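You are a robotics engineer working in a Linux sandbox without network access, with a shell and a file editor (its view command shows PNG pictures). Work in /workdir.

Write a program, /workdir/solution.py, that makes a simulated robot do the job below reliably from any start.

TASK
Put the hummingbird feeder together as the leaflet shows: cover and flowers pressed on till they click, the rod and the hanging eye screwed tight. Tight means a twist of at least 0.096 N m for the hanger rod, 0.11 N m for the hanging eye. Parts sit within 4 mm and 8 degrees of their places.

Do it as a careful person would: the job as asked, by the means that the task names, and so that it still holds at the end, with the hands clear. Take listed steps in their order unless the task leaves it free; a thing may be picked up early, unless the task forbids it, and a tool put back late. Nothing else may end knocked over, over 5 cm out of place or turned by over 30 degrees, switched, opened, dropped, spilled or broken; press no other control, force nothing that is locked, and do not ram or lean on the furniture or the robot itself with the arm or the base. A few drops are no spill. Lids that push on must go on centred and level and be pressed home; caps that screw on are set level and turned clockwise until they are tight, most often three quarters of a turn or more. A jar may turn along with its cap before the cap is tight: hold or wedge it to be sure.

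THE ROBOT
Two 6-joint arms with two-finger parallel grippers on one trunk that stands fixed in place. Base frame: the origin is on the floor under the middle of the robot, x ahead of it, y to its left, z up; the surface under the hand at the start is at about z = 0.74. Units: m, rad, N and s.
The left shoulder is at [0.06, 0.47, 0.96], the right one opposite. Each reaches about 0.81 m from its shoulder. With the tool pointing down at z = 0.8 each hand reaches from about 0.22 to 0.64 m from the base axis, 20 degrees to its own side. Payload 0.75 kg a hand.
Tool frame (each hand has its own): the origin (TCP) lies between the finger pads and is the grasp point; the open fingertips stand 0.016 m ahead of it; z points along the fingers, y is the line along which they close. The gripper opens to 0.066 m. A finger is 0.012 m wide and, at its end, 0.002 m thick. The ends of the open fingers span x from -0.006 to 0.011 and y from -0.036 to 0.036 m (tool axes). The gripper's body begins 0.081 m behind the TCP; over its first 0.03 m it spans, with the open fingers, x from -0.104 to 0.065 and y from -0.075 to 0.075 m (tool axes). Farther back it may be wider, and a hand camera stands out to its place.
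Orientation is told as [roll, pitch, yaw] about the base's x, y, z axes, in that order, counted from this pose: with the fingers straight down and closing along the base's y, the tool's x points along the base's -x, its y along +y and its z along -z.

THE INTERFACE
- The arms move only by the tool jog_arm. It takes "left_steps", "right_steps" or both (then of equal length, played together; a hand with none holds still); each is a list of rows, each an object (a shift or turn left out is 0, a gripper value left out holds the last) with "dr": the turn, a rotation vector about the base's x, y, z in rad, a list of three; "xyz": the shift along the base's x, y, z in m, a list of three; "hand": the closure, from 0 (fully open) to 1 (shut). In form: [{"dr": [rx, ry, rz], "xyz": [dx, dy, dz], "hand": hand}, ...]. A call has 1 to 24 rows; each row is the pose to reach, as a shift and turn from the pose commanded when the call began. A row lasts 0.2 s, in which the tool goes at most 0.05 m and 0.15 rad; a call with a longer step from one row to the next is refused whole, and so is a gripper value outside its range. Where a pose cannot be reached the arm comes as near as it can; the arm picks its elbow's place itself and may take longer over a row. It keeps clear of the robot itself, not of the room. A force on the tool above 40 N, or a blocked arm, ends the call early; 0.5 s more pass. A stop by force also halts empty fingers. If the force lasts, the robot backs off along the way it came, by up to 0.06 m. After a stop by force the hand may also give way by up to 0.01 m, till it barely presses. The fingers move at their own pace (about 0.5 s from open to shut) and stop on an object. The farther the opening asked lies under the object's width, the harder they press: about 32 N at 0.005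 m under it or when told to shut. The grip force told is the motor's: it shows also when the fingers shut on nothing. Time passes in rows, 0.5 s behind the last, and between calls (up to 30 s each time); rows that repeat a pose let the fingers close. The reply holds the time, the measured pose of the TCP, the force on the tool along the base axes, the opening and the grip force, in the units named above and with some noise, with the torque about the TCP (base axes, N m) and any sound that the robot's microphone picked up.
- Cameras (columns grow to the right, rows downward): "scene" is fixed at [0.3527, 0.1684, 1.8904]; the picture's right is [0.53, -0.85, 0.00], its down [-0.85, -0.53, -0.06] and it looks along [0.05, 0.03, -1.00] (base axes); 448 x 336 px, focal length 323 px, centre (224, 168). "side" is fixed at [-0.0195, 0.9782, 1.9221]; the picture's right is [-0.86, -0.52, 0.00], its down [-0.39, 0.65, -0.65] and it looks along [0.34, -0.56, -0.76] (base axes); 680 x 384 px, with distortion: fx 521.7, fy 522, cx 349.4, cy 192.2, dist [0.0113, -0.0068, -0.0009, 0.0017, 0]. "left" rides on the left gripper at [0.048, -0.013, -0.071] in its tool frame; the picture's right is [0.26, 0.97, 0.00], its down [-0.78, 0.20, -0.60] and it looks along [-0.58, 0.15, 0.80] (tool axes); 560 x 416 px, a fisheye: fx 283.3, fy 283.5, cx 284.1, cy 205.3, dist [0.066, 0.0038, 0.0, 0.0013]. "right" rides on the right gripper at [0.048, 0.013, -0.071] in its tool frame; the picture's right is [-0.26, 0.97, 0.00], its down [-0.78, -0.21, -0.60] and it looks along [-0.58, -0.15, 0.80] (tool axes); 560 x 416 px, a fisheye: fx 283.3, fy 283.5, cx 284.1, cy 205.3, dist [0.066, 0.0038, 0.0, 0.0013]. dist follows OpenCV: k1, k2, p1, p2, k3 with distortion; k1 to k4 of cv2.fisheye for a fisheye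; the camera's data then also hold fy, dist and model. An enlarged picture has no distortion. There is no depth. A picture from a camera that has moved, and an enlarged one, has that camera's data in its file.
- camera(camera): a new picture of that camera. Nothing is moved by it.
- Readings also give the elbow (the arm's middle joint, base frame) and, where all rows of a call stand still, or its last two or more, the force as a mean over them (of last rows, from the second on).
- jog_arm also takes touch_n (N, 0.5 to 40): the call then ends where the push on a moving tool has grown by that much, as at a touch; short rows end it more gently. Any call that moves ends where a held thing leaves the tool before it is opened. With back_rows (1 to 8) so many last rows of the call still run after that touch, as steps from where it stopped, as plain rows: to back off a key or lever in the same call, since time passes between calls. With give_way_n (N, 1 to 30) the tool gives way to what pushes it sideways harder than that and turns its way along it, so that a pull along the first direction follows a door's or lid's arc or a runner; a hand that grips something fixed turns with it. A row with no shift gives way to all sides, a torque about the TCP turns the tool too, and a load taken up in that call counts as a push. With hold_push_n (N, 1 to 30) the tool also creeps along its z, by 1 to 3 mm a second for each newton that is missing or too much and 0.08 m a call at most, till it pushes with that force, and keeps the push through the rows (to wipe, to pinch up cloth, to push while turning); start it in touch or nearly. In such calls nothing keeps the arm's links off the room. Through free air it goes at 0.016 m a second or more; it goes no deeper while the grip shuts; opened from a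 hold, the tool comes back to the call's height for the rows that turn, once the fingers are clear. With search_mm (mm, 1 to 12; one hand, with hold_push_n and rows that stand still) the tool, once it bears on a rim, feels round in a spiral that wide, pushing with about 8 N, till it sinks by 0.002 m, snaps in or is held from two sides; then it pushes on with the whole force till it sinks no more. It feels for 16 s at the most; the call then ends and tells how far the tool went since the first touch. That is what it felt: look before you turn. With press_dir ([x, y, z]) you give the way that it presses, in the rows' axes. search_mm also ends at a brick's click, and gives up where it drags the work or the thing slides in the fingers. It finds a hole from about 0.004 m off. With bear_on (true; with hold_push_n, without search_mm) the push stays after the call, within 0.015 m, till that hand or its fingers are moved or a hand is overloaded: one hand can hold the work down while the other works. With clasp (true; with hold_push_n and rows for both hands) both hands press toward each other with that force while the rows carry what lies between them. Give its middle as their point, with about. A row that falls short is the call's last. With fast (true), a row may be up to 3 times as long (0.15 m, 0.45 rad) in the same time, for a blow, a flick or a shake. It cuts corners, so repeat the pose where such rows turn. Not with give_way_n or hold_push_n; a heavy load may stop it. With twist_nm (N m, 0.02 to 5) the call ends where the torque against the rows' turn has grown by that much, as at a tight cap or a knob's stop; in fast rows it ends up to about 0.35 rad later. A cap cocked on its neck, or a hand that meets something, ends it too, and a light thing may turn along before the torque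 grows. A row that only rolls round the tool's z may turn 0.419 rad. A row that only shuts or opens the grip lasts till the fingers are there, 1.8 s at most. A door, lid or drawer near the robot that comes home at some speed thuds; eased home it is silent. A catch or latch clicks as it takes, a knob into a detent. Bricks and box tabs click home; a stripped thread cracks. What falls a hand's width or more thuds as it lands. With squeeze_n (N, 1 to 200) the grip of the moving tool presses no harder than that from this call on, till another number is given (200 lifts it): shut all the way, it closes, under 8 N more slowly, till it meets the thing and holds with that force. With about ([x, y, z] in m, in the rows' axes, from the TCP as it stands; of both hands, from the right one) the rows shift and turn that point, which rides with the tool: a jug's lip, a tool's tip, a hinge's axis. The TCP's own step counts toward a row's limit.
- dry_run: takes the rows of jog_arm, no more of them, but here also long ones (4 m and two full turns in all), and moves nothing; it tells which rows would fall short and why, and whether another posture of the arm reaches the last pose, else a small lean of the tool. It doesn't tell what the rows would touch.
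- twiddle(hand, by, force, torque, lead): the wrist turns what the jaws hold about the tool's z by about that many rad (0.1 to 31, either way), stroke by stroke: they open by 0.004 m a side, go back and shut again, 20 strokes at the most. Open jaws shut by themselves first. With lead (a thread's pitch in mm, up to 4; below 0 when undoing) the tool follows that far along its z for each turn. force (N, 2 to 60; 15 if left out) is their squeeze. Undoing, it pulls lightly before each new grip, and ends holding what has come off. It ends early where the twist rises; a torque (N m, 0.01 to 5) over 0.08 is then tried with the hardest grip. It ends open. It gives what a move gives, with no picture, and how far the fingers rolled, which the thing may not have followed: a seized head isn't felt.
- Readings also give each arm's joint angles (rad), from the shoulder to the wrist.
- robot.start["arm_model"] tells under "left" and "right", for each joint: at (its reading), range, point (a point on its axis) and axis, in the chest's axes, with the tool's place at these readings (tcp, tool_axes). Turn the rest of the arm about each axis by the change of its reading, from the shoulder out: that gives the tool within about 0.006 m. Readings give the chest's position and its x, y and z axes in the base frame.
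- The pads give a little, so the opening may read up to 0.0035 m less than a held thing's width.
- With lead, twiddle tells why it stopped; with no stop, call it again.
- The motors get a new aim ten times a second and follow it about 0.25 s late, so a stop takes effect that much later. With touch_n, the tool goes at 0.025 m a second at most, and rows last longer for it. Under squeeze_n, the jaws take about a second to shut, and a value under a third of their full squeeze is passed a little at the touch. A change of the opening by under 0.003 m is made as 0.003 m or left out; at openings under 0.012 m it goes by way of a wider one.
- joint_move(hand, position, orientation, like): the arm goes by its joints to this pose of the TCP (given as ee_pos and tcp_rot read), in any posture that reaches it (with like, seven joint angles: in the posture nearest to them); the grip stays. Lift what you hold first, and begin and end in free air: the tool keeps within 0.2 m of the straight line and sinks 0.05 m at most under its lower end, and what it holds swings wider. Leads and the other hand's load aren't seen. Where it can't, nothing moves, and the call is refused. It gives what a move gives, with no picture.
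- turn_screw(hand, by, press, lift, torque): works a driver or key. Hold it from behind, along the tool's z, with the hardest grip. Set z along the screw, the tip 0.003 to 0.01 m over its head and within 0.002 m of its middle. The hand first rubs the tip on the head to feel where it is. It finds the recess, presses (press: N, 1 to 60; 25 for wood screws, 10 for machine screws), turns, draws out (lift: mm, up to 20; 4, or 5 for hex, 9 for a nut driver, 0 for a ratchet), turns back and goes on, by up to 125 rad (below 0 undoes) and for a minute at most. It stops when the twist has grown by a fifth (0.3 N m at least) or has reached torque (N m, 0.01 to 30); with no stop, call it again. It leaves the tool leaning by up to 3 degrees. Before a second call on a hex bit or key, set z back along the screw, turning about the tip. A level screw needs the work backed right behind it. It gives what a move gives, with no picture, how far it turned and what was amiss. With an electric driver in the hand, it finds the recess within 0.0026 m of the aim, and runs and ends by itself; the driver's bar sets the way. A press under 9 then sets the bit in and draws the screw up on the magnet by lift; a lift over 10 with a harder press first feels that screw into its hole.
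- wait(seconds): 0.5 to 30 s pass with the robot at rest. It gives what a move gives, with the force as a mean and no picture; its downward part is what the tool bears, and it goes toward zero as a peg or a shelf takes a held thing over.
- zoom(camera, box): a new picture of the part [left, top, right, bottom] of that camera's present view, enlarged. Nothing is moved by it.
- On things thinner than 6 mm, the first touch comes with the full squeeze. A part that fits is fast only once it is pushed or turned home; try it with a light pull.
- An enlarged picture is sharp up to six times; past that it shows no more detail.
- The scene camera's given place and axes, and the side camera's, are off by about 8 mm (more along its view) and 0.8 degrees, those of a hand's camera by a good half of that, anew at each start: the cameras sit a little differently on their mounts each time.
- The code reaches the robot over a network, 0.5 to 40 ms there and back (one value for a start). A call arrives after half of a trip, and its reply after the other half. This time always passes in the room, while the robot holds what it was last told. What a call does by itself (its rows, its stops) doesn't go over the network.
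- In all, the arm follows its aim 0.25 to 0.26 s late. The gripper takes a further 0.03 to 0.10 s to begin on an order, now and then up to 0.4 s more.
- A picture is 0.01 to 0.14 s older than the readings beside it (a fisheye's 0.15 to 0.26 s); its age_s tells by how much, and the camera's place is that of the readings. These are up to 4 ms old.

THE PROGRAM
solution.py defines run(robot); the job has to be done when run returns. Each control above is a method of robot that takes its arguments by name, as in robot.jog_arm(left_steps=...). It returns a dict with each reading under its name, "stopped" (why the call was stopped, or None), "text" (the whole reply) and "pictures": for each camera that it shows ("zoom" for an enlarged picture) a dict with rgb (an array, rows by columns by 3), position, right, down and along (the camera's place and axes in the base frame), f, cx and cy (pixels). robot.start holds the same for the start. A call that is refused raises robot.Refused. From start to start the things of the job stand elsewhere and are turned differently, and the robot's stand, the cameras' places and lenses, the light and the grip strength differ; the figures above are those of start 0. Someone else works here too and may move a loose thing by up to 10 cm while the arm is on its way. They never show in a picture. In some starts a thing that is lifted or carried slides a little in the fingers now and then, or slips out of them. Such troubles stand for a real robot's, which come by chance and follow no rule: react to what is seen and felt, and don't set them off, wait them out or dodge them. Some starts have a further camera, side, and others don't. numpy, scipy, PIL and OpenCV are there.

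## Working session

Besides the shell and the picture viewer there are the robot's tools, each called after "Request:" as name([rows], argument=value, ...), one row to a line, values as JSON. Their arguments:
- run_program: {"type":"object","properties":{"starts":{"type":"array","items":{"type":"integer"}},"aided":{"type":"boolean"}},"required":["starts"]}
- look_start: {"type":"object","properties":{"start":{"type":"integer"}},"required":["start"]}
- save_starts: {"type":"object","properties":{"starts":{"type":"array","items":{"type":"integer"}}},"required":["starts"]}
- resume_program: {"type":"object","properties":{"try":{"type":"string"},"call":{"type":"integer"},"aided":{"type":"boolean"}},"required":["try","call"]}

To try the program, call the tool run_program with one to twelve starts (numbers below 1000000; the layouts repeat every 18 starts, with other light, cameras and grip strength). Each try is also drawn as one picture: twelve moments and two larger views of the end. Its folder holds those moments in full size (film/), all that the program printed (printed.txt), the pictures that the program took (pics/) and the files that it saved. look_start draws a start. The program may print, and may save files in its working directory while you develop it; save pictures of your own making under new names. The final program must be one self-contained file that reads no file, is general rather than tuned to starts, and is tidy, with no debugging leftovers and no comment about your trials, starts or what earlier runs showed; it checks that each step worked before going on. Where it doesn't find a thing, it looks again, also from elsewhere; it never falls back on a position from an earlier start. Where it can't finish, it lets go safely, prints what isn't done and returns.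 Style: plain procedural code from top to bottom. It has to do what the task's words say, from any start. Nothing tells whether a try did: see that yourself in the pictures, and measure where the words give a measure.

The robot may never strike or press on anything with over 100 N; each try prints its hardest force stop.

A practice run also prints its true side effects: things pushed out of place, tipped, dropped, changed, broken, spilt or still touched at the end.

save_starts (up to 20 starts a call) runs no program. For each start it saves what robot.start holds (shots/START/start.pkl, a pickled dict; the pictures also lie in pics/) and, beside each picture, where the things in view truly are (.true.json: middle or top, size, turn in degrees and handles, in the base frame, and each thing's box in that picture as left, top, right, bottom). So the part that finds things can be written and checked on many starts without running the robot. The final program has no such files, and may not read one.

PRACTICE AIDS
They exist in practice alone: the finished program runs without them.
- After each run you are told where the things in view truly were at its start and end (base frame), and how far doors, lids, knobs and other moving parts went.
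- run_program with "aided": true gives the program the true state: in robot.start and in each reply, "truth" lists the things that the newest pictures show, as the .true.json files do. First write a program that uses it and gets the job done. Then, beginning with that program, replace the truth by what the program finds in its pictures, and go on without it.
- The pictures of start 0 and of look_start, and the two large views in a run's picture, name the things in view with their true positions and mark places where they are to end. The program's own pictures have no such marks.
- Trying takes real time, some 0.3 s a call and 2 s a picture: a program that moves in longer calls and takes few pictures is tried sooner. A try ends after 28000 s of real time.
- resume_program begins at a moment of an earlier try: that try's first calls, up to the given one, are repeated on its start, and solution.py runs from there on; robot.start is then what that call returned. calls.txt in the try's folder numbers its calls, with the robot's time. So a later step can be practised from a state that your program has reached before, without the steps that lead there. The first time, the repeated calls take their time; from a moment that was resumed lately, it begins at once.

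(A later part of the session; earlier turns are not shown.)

```bash
cd /workdir && cat src/22_paths.py src/25_shapes.py src/30_pictures.py
```

```text
# ---------------------------------------------------------------- keeping clear of things

TIP, TIP_HALF = np.array([0.002, 0.0, 0.0155]), 0.0075
BLOCKS = np.array([[[-0.030, -0.077, -0.115], [0.030, 0.077, -0.072]],
                   [[0.030, -0.028, -0.105], [0.070, 0.028, -0.062]],
                   [[-0.108, -0.030, -0.140], [-0.030, 0.030, -0.085]],
                   [[-0.050, -0.050, -0.240], [0.050, 0.050, -0.115]]])


def corners(low, high):
    return np.array([[x, y, z] for x in (low[0], high[0]) for y in (low[1], high[1]) for z in (low[2], high[2])])


def hand_corners(width):
    """Corners of the hand in the tool's axes; the first eight are the fingertips."""
    half = width / 2
    return np.vstack([corners(TIP - (TIP_HALF, half + 0.003, 0), TIP + (TIP_HALF, half + 0.003, 0)),
                      corners((-0.030, -half - 0.028, -0.050), (0.030, half + 0.028, -0.050)),
                      *[corners(*block) for block in BLOCKS]])


def hand_distance(points, width):
    """About how far the nearest of the points, in the tool's axes, is from the hand."""
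    x, y, z = np.abs(points[:, 0] - TIP[0]), np.abs(points[:, 1]) - width / 2, points[:, 2]
    back = np.clip(TIP[2] - z, 0, 0.066)
    fingers = np.max([z - TIP[2], -0.075 - z, x - TIP_HALF - 0.36 * back, -y, y - 0.003 - 0.38 * back], axis=0)
    blocks = np.maximum(BLOCKS[:, None, 0] - points, points - BLOCKS[:, None, 1]).max(axis=2)
    return min(fingers.min(), blocks.min())


def obstacles(*spared):
    """Points on everything that stands on the table, but for the spared parts."""
    clouds = [apply(part.pose, KINDS[part.kind].cloud) for part in world.parts
              if not any(part is other for other in spared)]
    return np.vstack(clouds + [world.fixed])


def clearance(T, width, cloud):
    """The room that the hand at pose T has from the table and the cloud."""
    near = cloud[np.linalg.norm(cloud - apply(T, (0, 0, -0.06)), axis=1) < 0.2]
    heights = apply(T, hand_corners(width))[:, 2]
    room = min(heights[:8].min() - TABLE, heights[8:].min() - TRAY - 0.004)
    return min(room, hand_distance(apply(inverse(T), near), width)) if len(near) else room


def load_clearance(kind, T, cloud):
    """The room that a carried part at pose T has from the table and the cloud."""
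    shape = KINDS[kind]
    points = apply(inverse(T), cloud)
    outside = np.max([np.hypot(points[:, 0], points[:, 1]) - shape.radius, -points[:, 2],
                      points[:, 2] - shape.height], axis=0)
    return min(outside.min(initial=1.0), apply(T, shape.cloud)[:, 2].min() - TRAY)


def raised(side, T, level):
    """T lifted to level, and drawn toward the shoulder where the arm would fall short."""
    arm = world.arms[side]
    T = shifted(T, max(0.0, level - T[2, 3]) * UP)
    wrist = T[:3, 3] - T[:3, 2] * arm.hand - arm.shoulder
    room = np.sqrt((arm.upper + arm.fore - 0.02) ** 2 - wrist[2] ** 2) / np.hypot(wrist[0], wrist[1])
    return shifted(T, wrist * (1, 1, 0) * min(0.0, room - 1))


def travel(side, goal, load=None, margin=0.016):
    """Go to the true pose goal: up as little as clears everything, across, and down."""
    start, cloud, width = tool(side), obstacles(load), opening(side)

    def room(q):
        T = true_tool(side, q)
        carried = load_clearance(load.kind, T @ inverse(load.grip.pose), cloud) if load else 1.0
        return min(clearance(T, width, cloud), carried)

    for level in np.arange(min(start[2, 3], goal[2, 3]), 1.12, 0.015):
        high = [raised(side, T, level) for T in (start, goal)]
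        first, last = [joints_for(side, T) for T in high]
        if all(room(first + share * (last - first)) > margin for share in np.linspace(0, 1, 17)):
            break
    if high[0][2, 3] > start[2, 3] + 0.004:
        line_to(side, high[0], 0.025)
    swing_to(side, last, 0.025 if load else 0.04)
    if high[1][2, 3] > goal[2, 3] + 0.004:
        line_to(side, goal, 0.025)


def withdraw(side):
    """Take an empty hand up and out of the way of the other arm and of the scene camera."""
    arm = world.arms[side]
    if not arm.parked:
        outward = 0.9 if side == 'left' else -0.9
        if tool(side)[2, 3] < 0.9:
            line_to(side, raised(side, tool(side), 0.92), 0.03)
        travel(side, frame(tool_axes(outward), arm.shoulder + 0.28 * heading(outward) + 0.1 * UP), margin=0.04)
        arm.parked = True


# ---------------------------------------------------------------- the parts' shapes (mm)

def around(radius, height, angles):
    return np.c_[radius * np.cos(angles), radius * np.sin(angles), np.full(len(angles), height)]


def lathe(profile, pose=None, spacing=1.5):
    """Rows of a point and the normals on its two sides, wherever a turned body can show an outline.

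    The profile is a list of (radius, height) with the solid on its left."""
    profile = np.array(profile, float)
    along = np.diff(profile, axis=0)
    normals = unit(np.c_[along[:, 1], -along[:, 0]])
    rows = []
    for k, (radius, height) in enumerate(profile[:-1]):
        count = int(np.clip(2 * np.pi * radius / spacing, 24, 200))
        angles = np.arange(count) * 2 * np.pi / count
        if k and along[k - 1, 0] * along[k, 1] > along[k - 1, 1] * along[k, 0]:
            rows.append(np.c_[around(radius, height, angles), around(*normals[k - 1], angles),
                              around(*normals[k], angles)])
        steps = int(np.linalg.norm(along[k]) / spacing + 0.5) if normals[k, 0] > 0.01 else 0
        for share in (np.arange(steps) + 0.5) / max(steps, 1):
            rows.append(np.c_[around(*(profile[k] + share * along[k]), angles),
                              around(*normals[k], angles - np.pi / count),
                              around(*normals[k], angles + np.pi / count)])
    rows = np.vstack(rows).reshape(-1, 3, 3)
    if pose is not None:
        rows = rows @ pose[:3, :3].T
        rows[:, 0] += pose[:3, 3]
    rows[:, 0] *= MM
    return rows


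def hoop(radius, wire, height=0.0):
    angles = np.arange(18) * np.pi / 8
    return np.c_[radius + wire * np.cos(angles), height + wire * np.sin(angles)]


def disc(radius, low, high):
    return [(0, low), (radius, low), (radius, high), (0, high)]


def fifths(radius):
    return [frame(turn(UP * angle), radius * heading(angle)) for angle in np.arange(5) * 2 * np.pi / 5]


def make_kind(colour, radius, height, pieces, solid=(), sheen=0.0):
    """solid holds the slices that hide outlines; a face seen at a cosine under sheen is too pale to measure."""
    rows = np.vstack(pieces)
    cells = np.unique(np.round(rows[:, 0] / (3 * MM)), axis=0, return_index=True)[1]
    return SimpleNamespace(colour=colour, radius=radius * MM, height=height * MM, rows=rows, cloud=rows[cells, 0],
                           discs=np.reshape(solid, (-1, 4)) * MM, sheen=sheen)


def slices(profile, middle=(0, 0)):
    """Level discs (x, y, z, radius) through a solid turned body."""
    profile = np.array(profile, float)
    points = np.vstack([np.linspace(a, b, int(abs(b[1] - a[1]) / 1.5) + 2) for a, b in zip(profile, profile[1:])])
    return [(*middle[:2], height, radius) for radius, height in np.unique(points, axis=0)]


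def make_cover(holes):
    body = [(63, 0), (65.9, 0), (65.9, 7.7), (62.9, 11), (16, 11), (16, 25.3), (14.5, 26.8), (0, 26.8)]
    hole = [(12, 11), (8.4, 11), (8.4, 9.3), (12, 9.3)]
    return make_kind('red', 66, 27, [lathe(body), *[lathe(hole, fifths(44)[k]) for k in holes]], sheen=0.15)


def make_kinds():
    lying = frame(turn([0, np.pi / 2, 0]))
    bowl = [(61.4, 10.8), (65.9, 10.8), (65.9, 12.6), (61.4, 12.6), (61.4, 34), (0, 34)]
    stem = [(0, 0), (7.3, 0), (8, 0.8), (8, 7.5), (10.75, 7.5), (10.9, 16.5)]
    petal = disc(7.55, 20, 21)
    rod = [(0, 0), (2, 0), (3.8, 4), (3.8, 31), (9, 31), (9, 55), (3.8, 55), (3.8, 97.1), (8.8, 97.1), (8.8, 103.6),
           (2.75, 103.6), (2.75, 132), (1.7, 135.3), (0, 135.3)]
    moat = [(0, 0), (23.9, 0), (24.8, 0.7), (25, 20.2), (23.9, 20.9), (0, 20.9)]
    return dict(
        bowl=make_kind('clear', 66, 34, [lathe(bowl)], slices(bowl)),
        ring=make_kind('red', 95, 14, [
            lathe([(64, 0.4), (66.4, 0.4), (66.4, 13.3), (62.9, 13.3), (62.9, 0.4), (64, 0.4)]),
            lathe(hoop(92, 2.85, 7.3), None, 3),
            *[lathe([(2.4, 70), (2.4, 86)], shifted(pose @ lying, 7.3 * UP)) for pose in fifths(0)]]),
        cover=make_cover(range(5)),
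        flower=make_kind('gold', 14, 21, [lathe(stem, None, 0.8), *[lathe(petal, pose, 0.8) for pose in fifths(6.6)]],
                         sum([slices(petal, pose[:3, 3]) for pose in fifths(6.6)], slices(stem)), 0.3),
        rod=make_kind('gold', 9, 135, [lathe(rod)], slices(rod)),
        moat=make_kind('red', 25, 24, [lathe(moat), lathe(disc(7, 20, 24))], slices(moat), 0.15),
        eye=make_kind('gold', 15, 42, [lathe([(0, 0), (8.8, 0), (8.8, 0.3)], None, 0.8), lathe([(8.8, 15.7), (8.8, 16), (0, 16)], None, 0.8),
                                       lathe(hoop(12.3, 2.5), shifted(lying, 27.3 * UP))], slices(disc(8.8, 0, 16))))


KINDS = make_kinds()


def outline(kind, eye, most):
    """Points of the outline seen from eye, and their outward normals, in the part's axes."""
    rows, discs = KINDS[kind].rows, KINDS[kind].discs
    facing = np.einsum('nkj,nj->nk', rows[:, 1:], unit(eye - rows[:, 0]))
    found = np.flatnonzero((facing.min(axis=1) < 0) & (facing.max(axis=1) > KINDS[kind].sheen))
    points = rows[found, 0]
    normals = unit(np.einsum('nkj,nk->nj', rows[found, 1:], np.abs(facing[found, ::-1])))
    rays = points + 0.15 * MM * normals - eye
    crossing = eye[:2] + rays[:, None, :2] * ((discs[:, 2] - eye[2]) / rays[:, 2:])[:, :, None]
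    free = np.flatnonzero(np.all(np.linalg.norm(crossing - discs[:, :2], axis=2) > discs[:, 3], axis=1))
    free = free[np.linspace(0, len(free) - 1, min(most, len(free))).astype(int)]
    return points[free], normals[free]


def middle(part):
    return apply(part.pose, (0, 0, KINDS[part.kind].height / 2))


# ---------------------------------------------------------------- pictures

def told_pose(picture):
    axes = np.array([picture['right'], picture['down'], picture['along']]).T
    return frame(Rotation.from_matrix(axes).as_matrix(), picture['position'])


def pixels(view, X):
    """Where points given in the camera's axes lie in the picture."""
    if view.get('model') == 'fisheye':
        off = np.hypot(X[..., 0], X[..., 1])
        angle = np.arctan2(off, X[..., 2])
        scale = angle * np.polyval([*view['dist'][::-1], 1], angle ** 2) / np.maximum(off, 1e-12)
    else:
        scale = 1 / np.maximum(X[..., 2], 1e-6)
    focal = np.array([view['f'], view.get('fy', view['f'])])
    return X[..., :2] * scale[..., None] * focal + (view['cx'] - 0.5, view['cy'] - 0.5)


def project(view, points):
    return pixels(view, apply(inverse(view['pose']), points))


def sample(image, places):
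    places = places.astype(np.float32)
    return cv2.remap(image, places[..., 0], places[..., 1], cv2.INTER_LINEAR)


def camera_pose(view, errors=None):
    if view['camera'] == 'scene':
        return told_pose(view) @ twist(world.scene_errors if errors is None else errors)
    return true_camera(view['camera'], view['joints'], errors)


def behind_fingers(view, X):
    """Which points, given in a hand camera's axes, its fingers hide."""
    arm, half = world.arms[view['camera']], view['opening'] / 2 + 0.001
    mount = arm.mount @ twist(arm.errors[12:])
    faces = np.array([[0, -1, -0.09, half + 0.001], [0, 1, 0.75, -half - 0.015], [1, 0, 0.2, -0.012], [-1, 0, 0.3, -0.01],
                      [0, 0, 1, -0.0165], [0, 0, -1, -0.06]])
    hidden = np.zeros(len(X), bool)
    for way in (1, -1):
        near, far = [points * (1, way, 1) @ faces[:, :3].T + faces[:, 3] for points in (mount[:3, 3], apply(mount, X))]
        share = near / (near - far + 1e-12)
        hidden |= np.where(far < near, share, 0).max(axis=1) < np.where(far < near, 1, share).min(axis=1)
    return hidden


def as_view(camera, picture):
    view = dict(picture, camera=camera)
    if camera in SIDES:
        view['joints'] = backward(camera, told_pose(view) @ inverse(world.arms[camera].mount))
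        view['opening'] = opening(camera)
    view['pose'] = camera_pose(view)
    return view


def calm_down(camera):
    """A hand camera's picture is older than the readings, so its arm has to be at rest."""
    if camera in SIDES:
        call('wait', seconds=0.5)


def wide_view(camera):
    calm_down(camera)
    return as_view(camera, call('camera', camera=camera)['pictures'][camera])


def close_view(camera, points):
    """An enlarged picture that holds the given points, as far as the camera sees them."""
    calm_down(camera)
    lens = world.lenses[camera]
    pose = camera_pose(dict(lens, camera=camera, joints=joints(camera) if camera in SIDES else None))
    places = project(dict(lens, pose=pose), points)
    size = np.array(lens['rgb'].shape[1::-1])
    low, high = np.clip(places.min(0), 0, size), np.clip(places.max(0), 0, size)
    half = np.clip((high - low).max() / 2, 45, size.min() / 2)
    middle = np.clip((low + high) / 2, half, size - half)
    box = np.r_[middle - half, middle + half].astype(int).tolist()
    return as_view(camera, call('zoom', camera=camera, box=box)['pictures']['zoom'])


def white_of(rgb):
    """The colour that this camera gives to the cream trays."""
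    colours = rgb[::3, ::3].reshape(-1, 3).astype(np.float32)
    return np.median(colours[colours[:, 2] >= np.percentile(colours[:, 2], 90)], axis=0)


def ramp(values, zero, one):
    return np.clip((values - zero) / (one - zero), 0, 1)


def colour_share(colours, colour):
    """From 0 to 1: how much white-balanced colours look like the given material."""
    red, green, blue = np.moveaxis(colours + 0.03, -1, 0)
    if colour == 'red':
        return ramp(green / red, 0.62, 0.46) * ramp(red, 0.14, 0.22) * ramp(blue / green, 0.62, 0.8)
    if colour == 'gold':
        return ramp(blue / green, 0.62, 0.48) * ramp(green / red, 0.45, 0.55) * ramp(red, 0.16, 0.26)
    if colour == 'clear':
        return ramp(blue / red, 0.72, 0.8) * ramp(red, 0.3, 0.4)
    return ramp(blue / red, 0.85, 0.92) * ramp(red, 0.5, 0.6)


def balanced(view):
    if 'balanced' not in view:
        view['balanced'] = cv2.GaussianBlur(view['rgb'] / world.white[view['camera']], (0, 0), 0.6)
    return view['balanced']


def top_view(views, low, high, height):
    """The pictures laid onto a level plane, one pixel to a millimetre; rows run along x."""
    grid = np.stack(np.meshgrid(*[np.arange(low[k], high[k], MM) for k in (0, 1)], [height], indexing='ij'), -1)
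    image = np.zeros(grid.shape[:2] + (3,), np.float32)
    best = np.zeros(grid.shape[:2])
    for view in views:
        places = project(view, grid[:, :, 0])
        inside = np.minimum(places, np.array(view['rgb'].shape[1::-1]) - 1 - places).min(axis=2)
        image[inside > best] = sample(balanced(view), places)[inside > best]
        best = np.maximum(best, inside)
    return image
```

```bash
cd /workdir && cat src/35_fit.py src/40_find.py src/50_calib.py
```

```text
# ---------------------------------------------------------------- fitting outlines

CONTRAST = dict(red=(1, -1, 0), gold=(0, 1, -1), clear=(-1, 0, 1))
DARK = 0.24
GAMMA = 2.2


def find_edges(view, colour, places, ways, reach):
    """Search across an outline for the edge of a material: its offset in pixels, and whether it was found."""
    offsets = np.arange(-reach - 3, reach + 3.1, 0.5)
    colours = sample(balanced(view), places[:, None] + ways[:, None] * offsets[:, None])
    share = colour_share(colours, colour)
    tint = np.log(colours + 0.06) @ np.float32(CONTRAST[colour])
    count = len(offsets) - 12

    def mean(values, first, last):
        return sum(values[:, k:k + count] for k in range(first, last)) / (last - first)

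    if reach > 3:
        score = mean(share, 1, 6) - mean(share, 7, 12)
        good = score > 0.45
        score = score - 0.25 * np.abs(offsets[6:-6]) / reach
    else:
        step = mean(tint, 2, 6) - mean(tint, 7, 11)
        peak = np.pad((step[:, 1:-1] >= step[:, :-2]) & (step[:, 1:-1] >= step[:, 2:]), ((0, 0), (1, 1)))
        good = peak & (step > (0.05 if colour == 'clear' else 0.12)) & (mean(share, 9, 13) < 0.4)
        score = good * (1 + np.minimum(step, 0.4) - 0.1 * np.abs(offsets[6:-6]))
    if colour == 'red':
        good &= mean(colour_share(colours, 'gold'), 9, 13) < 0.6
    rows, best = np.arange(len(places)), (score + good).argmax(axis=1)
    across = colours[rows[:, None], best[:, None] + np.arange(13)] ** GAMMA
    inner, outer = across[:, 1:3].mean(axis=1), across[:, 10:12].mean(axis=1)
    change = inner - outer - 0.6 * (inner - outer).mean(axis=1, keepdims=True)
    cover = ((across[:, 2:11] - outer[:, None]) * change[:, None]).sum(axis=2)
    cover /= np.maximum(((inner - outer) * change).sum(axis=1, keepdims=True), 1e-5)
    found = good[rows, best] & (outer.max(axis=1) > DARK ** GAMMA)
    return offsets[best + 6] + 0.5 * (np.clip(cover, 0, 1).sum(axis=1) - 4.5), found


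def match(view, kind, pose, reach, camera=None):
    """Lay a part's outline on a picture: how far its edges lie off, and how a twist of the part would move them."""
    seen = inverse(view['pose'] if camera is None else camera) @ pose
    shape = KINDS[kind]
    size = view['f'] * max(shape.radius, shape.height / 3) / np.linalg.norm(seen[:3, 3])
    points, normals = outline(kind, inverse(seen)[:3, 3], int(np.clip(5 * size, 40, 700)))
    X = apply(seen, points)
    places = pixels(view, X)
    ways = (pixels(view, X + 1e-5 * normals @ seen[:3, :3].T) - places) / 1e-5
    keep = (X[:, 2] > 0.02) & np.all((places > 5) & (places < np.array(view['rgb'].shape[1::-1]) - 6), axis=1)
    if view['camera'] in SIDES:
        keep &= ~behind_fingers(view, X)
    total = max(keep.sum(), 0.3 * len(keep))
    if not keep.any():
        return SimpleNamespace(off=np.zeros(0), effect=np.zeros((0, 6)), total=total, absent=0)
    places, scale, ways = places[keep], np.linalg.norm(ways[keep], axis=1), unit(ways[keep])
    off, found = find_edges(view, shape.colour, places, ways, reach)
    inside = sample(balanced(view), places[:, None] - ways[:, None] * [[2], [5]])
    material = np.max([colour_share(inside, colour) for colour in {shape.colour, 'red', 'gold'}], axis=(0, 2))
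    absent = ~found & (material < 0.2) & (inside[:, 0].max(axis=1) > 1.5 * DARK)
    points, normals = apply(pose, points[keep]), normals[keep] @ pose[:3, :3].T
    effect = np.c_[np.cross(points, normals), normals] * scale[:, None]
    return SimpleNamespace(off=off[found], effect=effect[found], total=total, absent=absent.sum(),places=places,found=found,local=apply(inverse(pose),points)[found],normal=(normals@pose[:3,:3])[found],scale=scale[found])


def weights(off, reach):
    return 1 / (1 + (off / (0.25 * reach)) ** 2) / (0.5 * reach) ** 2


def fit(views, kind, pose, spread, reaches, pivot=None):
    """Move a part from pose, as far as spread allows about pivot's axes or its own, until its outline fits.

    Gives the pose and a score: the share of the outline that is seen, less the share that is plainly not there."""
    x, prior = np.zeros(6), np.diag(np.asarray(spread, float) ** -2)
    pivot = pose if pivot is None else pivot

    def pose_of(y):
        return pivot @ twist(y) @ inverse(pivot) @ pose
    for reach in reaches:
        matches = [match(view, kind, pose_of(x), reach) for view in views]
        off = np.concatenate([m.off for m in matches])
        effect = np.vstack([m.effect for m in matches]) @ twist_jacobian(pose_of, x)
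        weight, step = weights(0.3 * off, reach), np.zeros(6)
        for _ in range(5):
            step = np.linalg.solve(effect.T * weight @ effect + prior, effect.T * weight @ off - prior @ x)
            weight = weights(off - effect @ step, reach)
        x = x + step
    confirmed = np.sum(np.abs(off - effect @ step) < 1.0)
    return pose_of(x), (confirmed - sum(m.absent for m in matches)) / max(1, sum(m.total for m in matches))


# ---------------------------------------------------------------- finding the parts from above

AREA_LOW, AREA_HIGH = np.array([0.22, -0.45]), np.array([0.82, 0.76])
COUNTS = dict(ring=1, cover=1, bowl=1, moat=1, rod=1, flower=5, eye=1)
BANDS = dict(ring=(89, 93, 97, 103), cover=(0, 62, 70, 76), bowl=(0, 58, 68, 76), moat=(0, 22, 30, 35),
             flower=(0, 12, 18, 22), eye=(0, 8, 20, 24))
TRAY_HALF = np.array([0.165, 0.14])
RIM = 0.011
MAP_LEVEL = TRAY + 0.011
EDGE_MARGIN = 50


def scene_views():
    square = 0.17 * corners((-1, -1, 0), (1, 1, 0))
    return [close_view('scene', square + (x, y, TRAY)) for x in (0.39, 0.65) for y in (-0.3, 0.0, 0.3, 0.6)]


def map_point(cell, height):
    return np.array([*(AREA_LOW + np.asarray(cell) * MM), height])


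def map_cells(points):
    return np.round((np.asarray(points)[..., :2] - AREA_LOW) / MM).astype(int)


def grown(mask, cells):
    return cv2.distanceTransform((~mask).astype(np.uint8), cv2.DIST_L2, 5) <= cells


def footprint(points):
    mask = np.zeros(map_cells(AREA_HIGH), np.uint8)
    return cv2.fillConvexPoly(mask, cv2.convexHull(map_cells(points)[:, ::-1].astype(np.int32)), 1) > 0


def tray_distance(tray, points):
    """How far points lie outside a tray's edge; below 0 within it."""
    return (np.abs(apply(inverse(tray), points)[..., :2]) - TRAY_HALF).max(axis=-1)


def find_trays(image):
    white = cv2.resize(colour_share(image, 'white'), None, fx=0.5, fy=0.5, interpolation=cv2.INTER_AREA)
    grid = np.moveaxis(np.mgrid[-125:126, -125:126, :1], 0, -1)[:, :, 0] * 2 * MM
    yaws, scores = np.radians(np.arange(-20, 21, 2)), []
    for yaw in yaws:
        off = tray_distance(frame(turn(UP * yaw)), grid)
        inner, outer = (off < 0) & (off > -0.015), (off > 0) & (off < 0.015)
        scores.append(cv2.filter2D(white, -1, inner / inner.sum() - outer / outer.sum(), borderType=cv2.BORDER_CONSTANT))
    scores, trays = np.array(scores), []
    while len(trays) < 2 and scores.max() > 0.4:
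        k, row, column = np.unravel_index(scores.argmax(), scores.shape)
        trays.append(frame(turn(UP * yaws[k]), map_point((2 * row + 0.5, 2 * column + 0.5), TABLE)))
        scores[:, max(0, row - 130):row + 130, max(0, column - 130):column + 130] = 0
    return trays


def support(point):
    """The height of the table or tray under a point."""
    return TRAY if any(tray_distance(tray, point) < -0.003 for tray in world.trays) else TABLE


def map_table(views):
    """Note how much flat room there is at each cell, and points on the trays' rims and on foreign things."""
    image = top_view(views, AREA_LOW, AREA_HIGH, TRAY + 0.004)
    world.trays = find_trays(image)
    grid = np.moveaxis(np.mgrid[:image.shape[0], :image.shape[1], :1], 0, -1)[:, :, 0] * MM + (*AREA_LOW, TABLE)
    off = np.min([tray_distance(tray, grid) for tray in world.trays] + [np.ones(image.shape[:2])], axis=0)
    wood = (image[..., 0] > 0.7) & (image[..., 2] < 0.86 * image[..., 0]) & (image[..., 1] > 0.7 * image[..., 0])
    labels = cv2.connectedComponents((~grown(~wood, 3)).astype(np.uint8))[1]
    table = footprint(grid[(labels == np.bincount(labels[labels > 0]).argmax()) | (off < 0)][::7])
    known = wood | (off < 0.012)
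    for part in world.parts:
        known |= grown(footprint(apply(part.pose, KINDS[part.kind].cloud)), 16)
    depth = cv2.distanceTransform((table & ~known).astype(np.uint8), cv2.DIST_L2, 5) * MM
    foreign, rim = depth > 0.012, (off < 0.002) & (off > -0.009)
    world.bare = table & ~grown(foreign, 12)
    level = world.bare & ~rim & ~grown(~table, EDGE_MARGIN)
    world.room = cv2.distanceTransform(np.pad(level, 1).astype(np.uint8), cv2.DIST_L2, 5)[1:-1, 1:-1] * MM
    world.fixed = np.vstack([(grid + RIM * UP)[::3, ::3][rim[::3, ::3]],
                             (grid + 2.5 * depth[..., None] * UP)[::6, ::6][foreign[::6, ::6]]])


def round_spots(share, kind, count):
    """The cells of the map that look most like a round part of this kind."""
    first, last, out_first, out_last = BANDS[kind]
    radius = np.hypot(*np.mgrid[-out_last:out_last + 1, -out_last:out_last + 1])
    inner, outer = (radius >= first) & (radius <= last), (radius >= out_first) & (radius <= out_last)
    score = cv2.filter2D(share, -1, inner / inner.sum() - outer / outer.sum())
    spots = []
    while len(spots) < count and score.max() > 0.35:
        spots.append(np.unravel_index(score.argmax(), score.shape))
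        cv2.circle(score, (int(spots[-1][1]), int(spots[-1][0])), last + 8, 0, -1)
    return spots


def lying_pose(kind, middle, angle):
    """A part on its side, its top toward angle."""
    R = turn(UP * angle) @ turn([0, np.pi / 2, 0])
    return frame(R, middle - R[:, 2] * KINDS[kind].height / 2)


def rod_guesses(share):
    brass = cv2.blur(share, (3, 3)) > 0.3
    labels = cv2.connectedComponents(grown(brass, 11).astype(np.uint8))[1] * brass
    guesses = []
    for label in np.flatnonzero(np.bincount(labels.ravel()) > 400)[1:]:
        cells = np.argwhere(labels == label)
        way = np.linalg.eigh(np.cov(cells.T))[1][:, 1]
        along = (cells - cells.mean(axis=0)) @ way
        if 100 < np.ptp(along) < 180:
            middle = map_point(cells.mean(axis=0) + way * (along.max() + along.min()) / 2, TRAY + 0.009)
            guesses.append([lying_pose('rod', middle, np.arctan2(way[1], way[0]) + flip) for flip in (0, np.pi)])
    return guesses


def upright_guesses(share, kind, lift):
    period = dict(ring=0.4, cover=0.4, flower=0.4, eye=1.0).get(kind)
    yaws = np.arange(6) * period * np.pi / 6 if period else [0.0]
    return [[frame(turn(UP * yaw), map_point(spot, support(map_point(spot, 0)) + lift)) for yaw in yaws]
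            for spot in round_spots(share, kind, COUNTS[kind] + 2)]


def best_view(views, point):
    return max(views, key=lambda view: np.minimum(project(view, point), view['rgb'].shape[1::-1] - project(view, point)).min())


def resting_spread(pose, height=0.0006):
    """How a part that stands or lies on a level top may differ from a guess, about its own axes."""
    level = np.abs(pose[2, :3]) > 0.7
    return np.r_[np.where(level, 0.3, 0.003), np.where(level, height, 0.01)]


def new_part(kind, pose, astray=False):
    return SimpleNamespace(kind=kind, pose=pose, astray=astray, seated=False, hole=None, to_go=0.0, tight=False)


def map_without(views, known):
    """The top view from one camera's pictures, with the known parts blacked out."""
    camera, image = views[0]['pose'][:3, 3], top_view(views, AREA_LOW, AREA_HIGH, MAP_LEVEL)
    for part in known:
        rays = apply(part.pose, KINDS[part.kind].cloud) - camera
        image[grown(footprint(camera + rays * (MAP_LEVEL - camera[2]) / rays[:, 2:]), 4)] = 0
    return image


def detect(views, wanted, known=(), lift=0.0):
    """Find so many parts of each kind in the scene camera's pictures, beside the known ones."""
    image = map_without(views, known)
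    shares = {colour: colour_share(image, colour) for colour in CONTRAST}
    found = []
    for kind in [kind for kind in COUNTS if wanted.get(kind)]:
        share = shares[KINDS[kind].colour]
        fits = []
        for guesses in rod_guesses(share) if kind == 'rod' else upright_guesses(share, kind, lift):
            view = best_view(views, guesses[0][:3, 3])
            fits.append(max((fit([view], kind, pose, resting_spread(pose), (8, 5, 3, 2, 2)) for pose in guesses),
                            key=lambda result: result[1]))
        note('detect', kind, [round(score, 2) for _, score in fits])
        for pose, score in sorted(fits, key=lambda result: -result[1])[:wanted[kind]]:
            if score > 0.15:
                found.append(new_part(kind, pose))
                share[footprint(apply(pose, KINDS[kind].cloud))] = 0
    return found


def the(kind):
    for part in world.parts:
        if part.kind == kind:
            return part
    raise Trouble(f'the {kind} is not to be seen')


def seated(kind=None):
    return [part for part in world.parts if part.seated and kind in (None, part.kind)]


def loose(kind):
    return [part for part in world.parts if not part.seated and part.kind == kind]

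# ---------------------------------------------------------------- learning the arms' and cameras' errors

ARM_SPREAD = np.repeat([0.04, 0.015, 0.01, 0.008, 0.005], [6, 3, 3, 3, 3])
SHOT_SPREAD = np.repeat([0.002, 0.0004], 3)
SCENE_SPREAD = np.repeat([0.015, 0.012], 3)


def looking_pose(side, target, axes, distance):
    """The tool's pose at which its camera has target in the clear part of its picture."""
    camera = target - axes @ unit(np.array([-0.28, 0.0, 1.0])) * distance
    return frame(axes, camera - axes @ world.arms[side].mount[:3, 3])


def survey_poses(side, count):
    """Poses that look at the parts and differ so much that the arm's errors can be told apart."""
    places = lambda *kinds: [part.pose[:3, 3] for part in world.parts if part.kind in kinds]
    cover, flowers = middle(the('cover')), np.mean(places('flower', 'eye'), axis=0)
    targets = [(cover + flowers) / 2, flowers, cover] + places('ring' if side == 'left' else 'moat')
    cloud, random, choices = obstacles(), np.random.default_rng(0), []
    for _ in range(4000):
        yaw, lean, roll = random.uniform((-np.pi, -0.6, -0.5), (np.pi, 0.8, 0.5))
        T = looking_pose(side, targets[random.integers(len(targets))], tool_axes(yaw, lean) @ turn([roll, 0, 0]),
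                         random.uniform(0.19, 0.27))
        q = joints_for(side, T)
        if (len(choices) < 150 and within_limits(q + 0.1) and within_limits(q - 0.2) and abs(q[3]) < 1.3
                and clearance(T, OPEN, cloud) > 0.06):
            camera = inverse(true_camera(side, q))
            effect = twist_jacobian(lambda errors: camera @ true_camera(side, q, errors), np.zeros(18))
            choices.append((T, q, effect * ARM_SPREAD / SHOT_SPREAD[:, None]))
    known, chosen = np.eye(18), []
    for _ in range(count):
        best = max(range(len(choices)), key=lambda k: np.linalg.slogdet(known + choices[k][2].T @ choices[k][2])[1])
        known += choices[best][2].T @ choices[best][2]
        chosen.append(choices.pop(best)[:2])
    poses, here = [], joints(side)
    while chosen:
        T, here = chosen.pop(int(np.argmin([np.abs(q - here).sum() for _, q in chosen])))
        poses.append(T)
    return poses


def rough_aim(view):
    """The turn of a hand's camera that lays the known parts best over their colours in its picture."""
    turns = np.radians(np.mgrid[-9:9.1:1.5, -9:9.1:1.5, -4:4.1:4].reshape(3, -1).T)
    matrices, score = Rotation.from_rotvec(turns).as_matrix(), -0.5 * np.linalg.norm(turns, axis=1)
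    for colour in ('red', 'gold'):
        share = cv2.GaussianBlur(colour_share(balanced(view), colour), (0, 0), 3)
        for part in [part for part in world.parts if KINDS[part.kind].colour == colour]:
            cloud = KINDS[part.kind].cloud
            points = apply(inverse(view['pose']) @ part.pose, cloud[::len(cloud) // 30])
            score = score + np.sqrt(KINDS[part.kind].radius / 0.014) * sample(share, pixels(view, points @ matrices)).mean(axis=1)
    return np.r_[turns[score.argmax()], 0, 0, 0]


def adjust(views, parts, reaches):
    """Fit the errors of the arms and the scene camera, and the parts' places, to all pictures at once."""
    spreads = dict(left=ARM_SPREAD, right=ARM_SPREAD, scene=SCENE_SPREAD)
    values = dict(left=world.arms['left'].errors, right=world.arms['right'].errors, scene=world.scene_errors)
    origins = [part.pose for part in parts]
    for k, part in enumerate(parts):
        spreads[k], values[k] = resting_spread(part.pose) * (1, 1, 1, 2, 2, 1), np.zeros(6)
        if part.kind == 'flower':
            spreads[k][:2] = 0.05
    for k, view in enumerate(views):
        spreads['shot', k], values['shot', k] = SHOT_SPREAD, view['aim']
    ends = np.cumsum([len(value) for value in values.values()])
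    slots = {key: np.arange(end - len(values[key]), end) for key, end in zip(values, ends)}
    x = np.concatenate(list(values.values()))
    for reach in reaches:
        prior = np.concatenate([spreads[key] * (1e-3 if isinstance(key, tuple) and views[key[1]]['camera'] == 'scene' else
                                                max(1, reach - 3) if isinstance(key, tuple) else 1) for key in values]) ** -2
        H, b = np.diag(prior), -prior * x
        effects = [twist_jacobian(lambda y: origin @ twist(y), x[slots[k]]) for k, origin in enumerate(origins)]
        for n, view in enumerate(views):
            own = np.r_[slots[view['camera']], slots['shot', n]]

            def camera_at(y):
                return camera_pose(view, y[:-6]) @ twist(y[-6:])
            camera, moved = camera_at(x[own]), twist_jacobian(camera_at, x[own])
            view['support'] = 0
            for k, part in enumerate(parts):
                m = match(view, part.kind, origins[k] @ twist(x[slots[k]]), reach, camera)
                if len(m.off) < max(10, m.absent):
                    continue
                weight = weights(m.off * (0.5 if reach > 3 else 1), reach) * 0.5
                J, columns = m.effect @ np.c_[-moved, effects[k]], np.r_[own, slots[k]]
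                H[np.ix_(columns, columns)] += J.T * weight @ J
                b[columns] += J.T * weight @ m.off
                view['support'] += np.sum(np.abs(m.off) < 0.7)
        x = x + np.linalg.solve(H, b)
    world.scene_errors = x[slots['scene']]
    for side in SIDES:
        world.arms[side].errors = x[slots[side]]
    for k, part in enumerate(parts):
        part.pose = origins[k] @ twist(x[slots[k]])
    for k, view in enumerate(views):
        view['aim'], view['pose'] = x[slots['shot', k]], camera_pose(view)


def look_over_table():
    """Park the arms and find the feeder and the loose parts with the scene camera."""
    for side in SIDES:
        withdraw(side)
    views = scene_views()
    if 'scene' not in world.white:
        world.white['scene'] = white_of(np.vstack([view['rgb'] for view in views]))
        world.trays = find_trays(top_view(views, AREA_LOW, AREA_HIGH, TRAY + 0.004))
    if seated():
        mark = (seated('ring') or seated('bowl'))[0]
        found = detect(views, {mark.kind: 1}, lift=mark.pose[2, 3] - support(middle(mark)))
        if not found:
            raise Trouble('the feeder is not to be seen')
        shift = (found[0].pose - mark.pose)[:3, 3] * (1, 1, 0)
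        note('feeder shift', 1000 * shift)
        for part in seated() if np.linalg.norm(shift) > 0.005 else []:
            part.pose, world.feeder_moved = shifted(part.pose, shift), True
    found = detect(views, {kind: COUNTS[kind] - len(seated(kind)) for kind in COUNTS}, seated())
    world.parts = seated() + [part for part in found if all(gap(middle(part), doubt) > 0.015 for doubt in world.doubts)]
    world.doubts = []
    note('TABLE', [(part.kind, (1000 * middle(part)[:2]).round().astype(int).tolist()) for part in world.parts if not part.seated], views=views)
    return views


def learn_errors():
    """Look at the parts from many poses and work out where the hands and cameras truly are."""
    views = look_over_table()
    for _ in range(3):
        map_table(views)
        marks = [part for part in world.parts if part.kind != 'bowl']
        for view in views:
            view['aim'] = np.zeros(6)
        for side in SIDES:
            shots = []
            for T in survey_poses(side, 12):
                travel(side, T, margin=0.04)
                shots.append(wide_view(side))
            withdraw(side)
            world.white[side] = white_of(np.vstack([view['rgb'] for view in shots]))
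            for batch in (shots[:2], shots[2:5], shots[5:]):
                for view in batch:
                    view['pose'] = camera_pose(view)
                    view['aim'] = rough_aim(view)
                views += batch
                adjust(views, marks, (12, 9, 6, 4, 3))
        adjust(views, marks, (3, 2, 2, 2))
        world.trays = find_trays(top_view(views[:8], AREA_LOW, AREA_HIGH, TRAY + 0.004))
        note('survey', np.array([v['support'] for v in views[8:]]), np.degrees(np.std([v['aim'][:3] for v in views[8:]],0)))
        views = look_over_table()
        if all(any(part.kind == mark.kind and gap(middle(part), middle(mark)) < 0.005 for part in world.parts)
               for mark in marks):
            break
    map_table(views)
```

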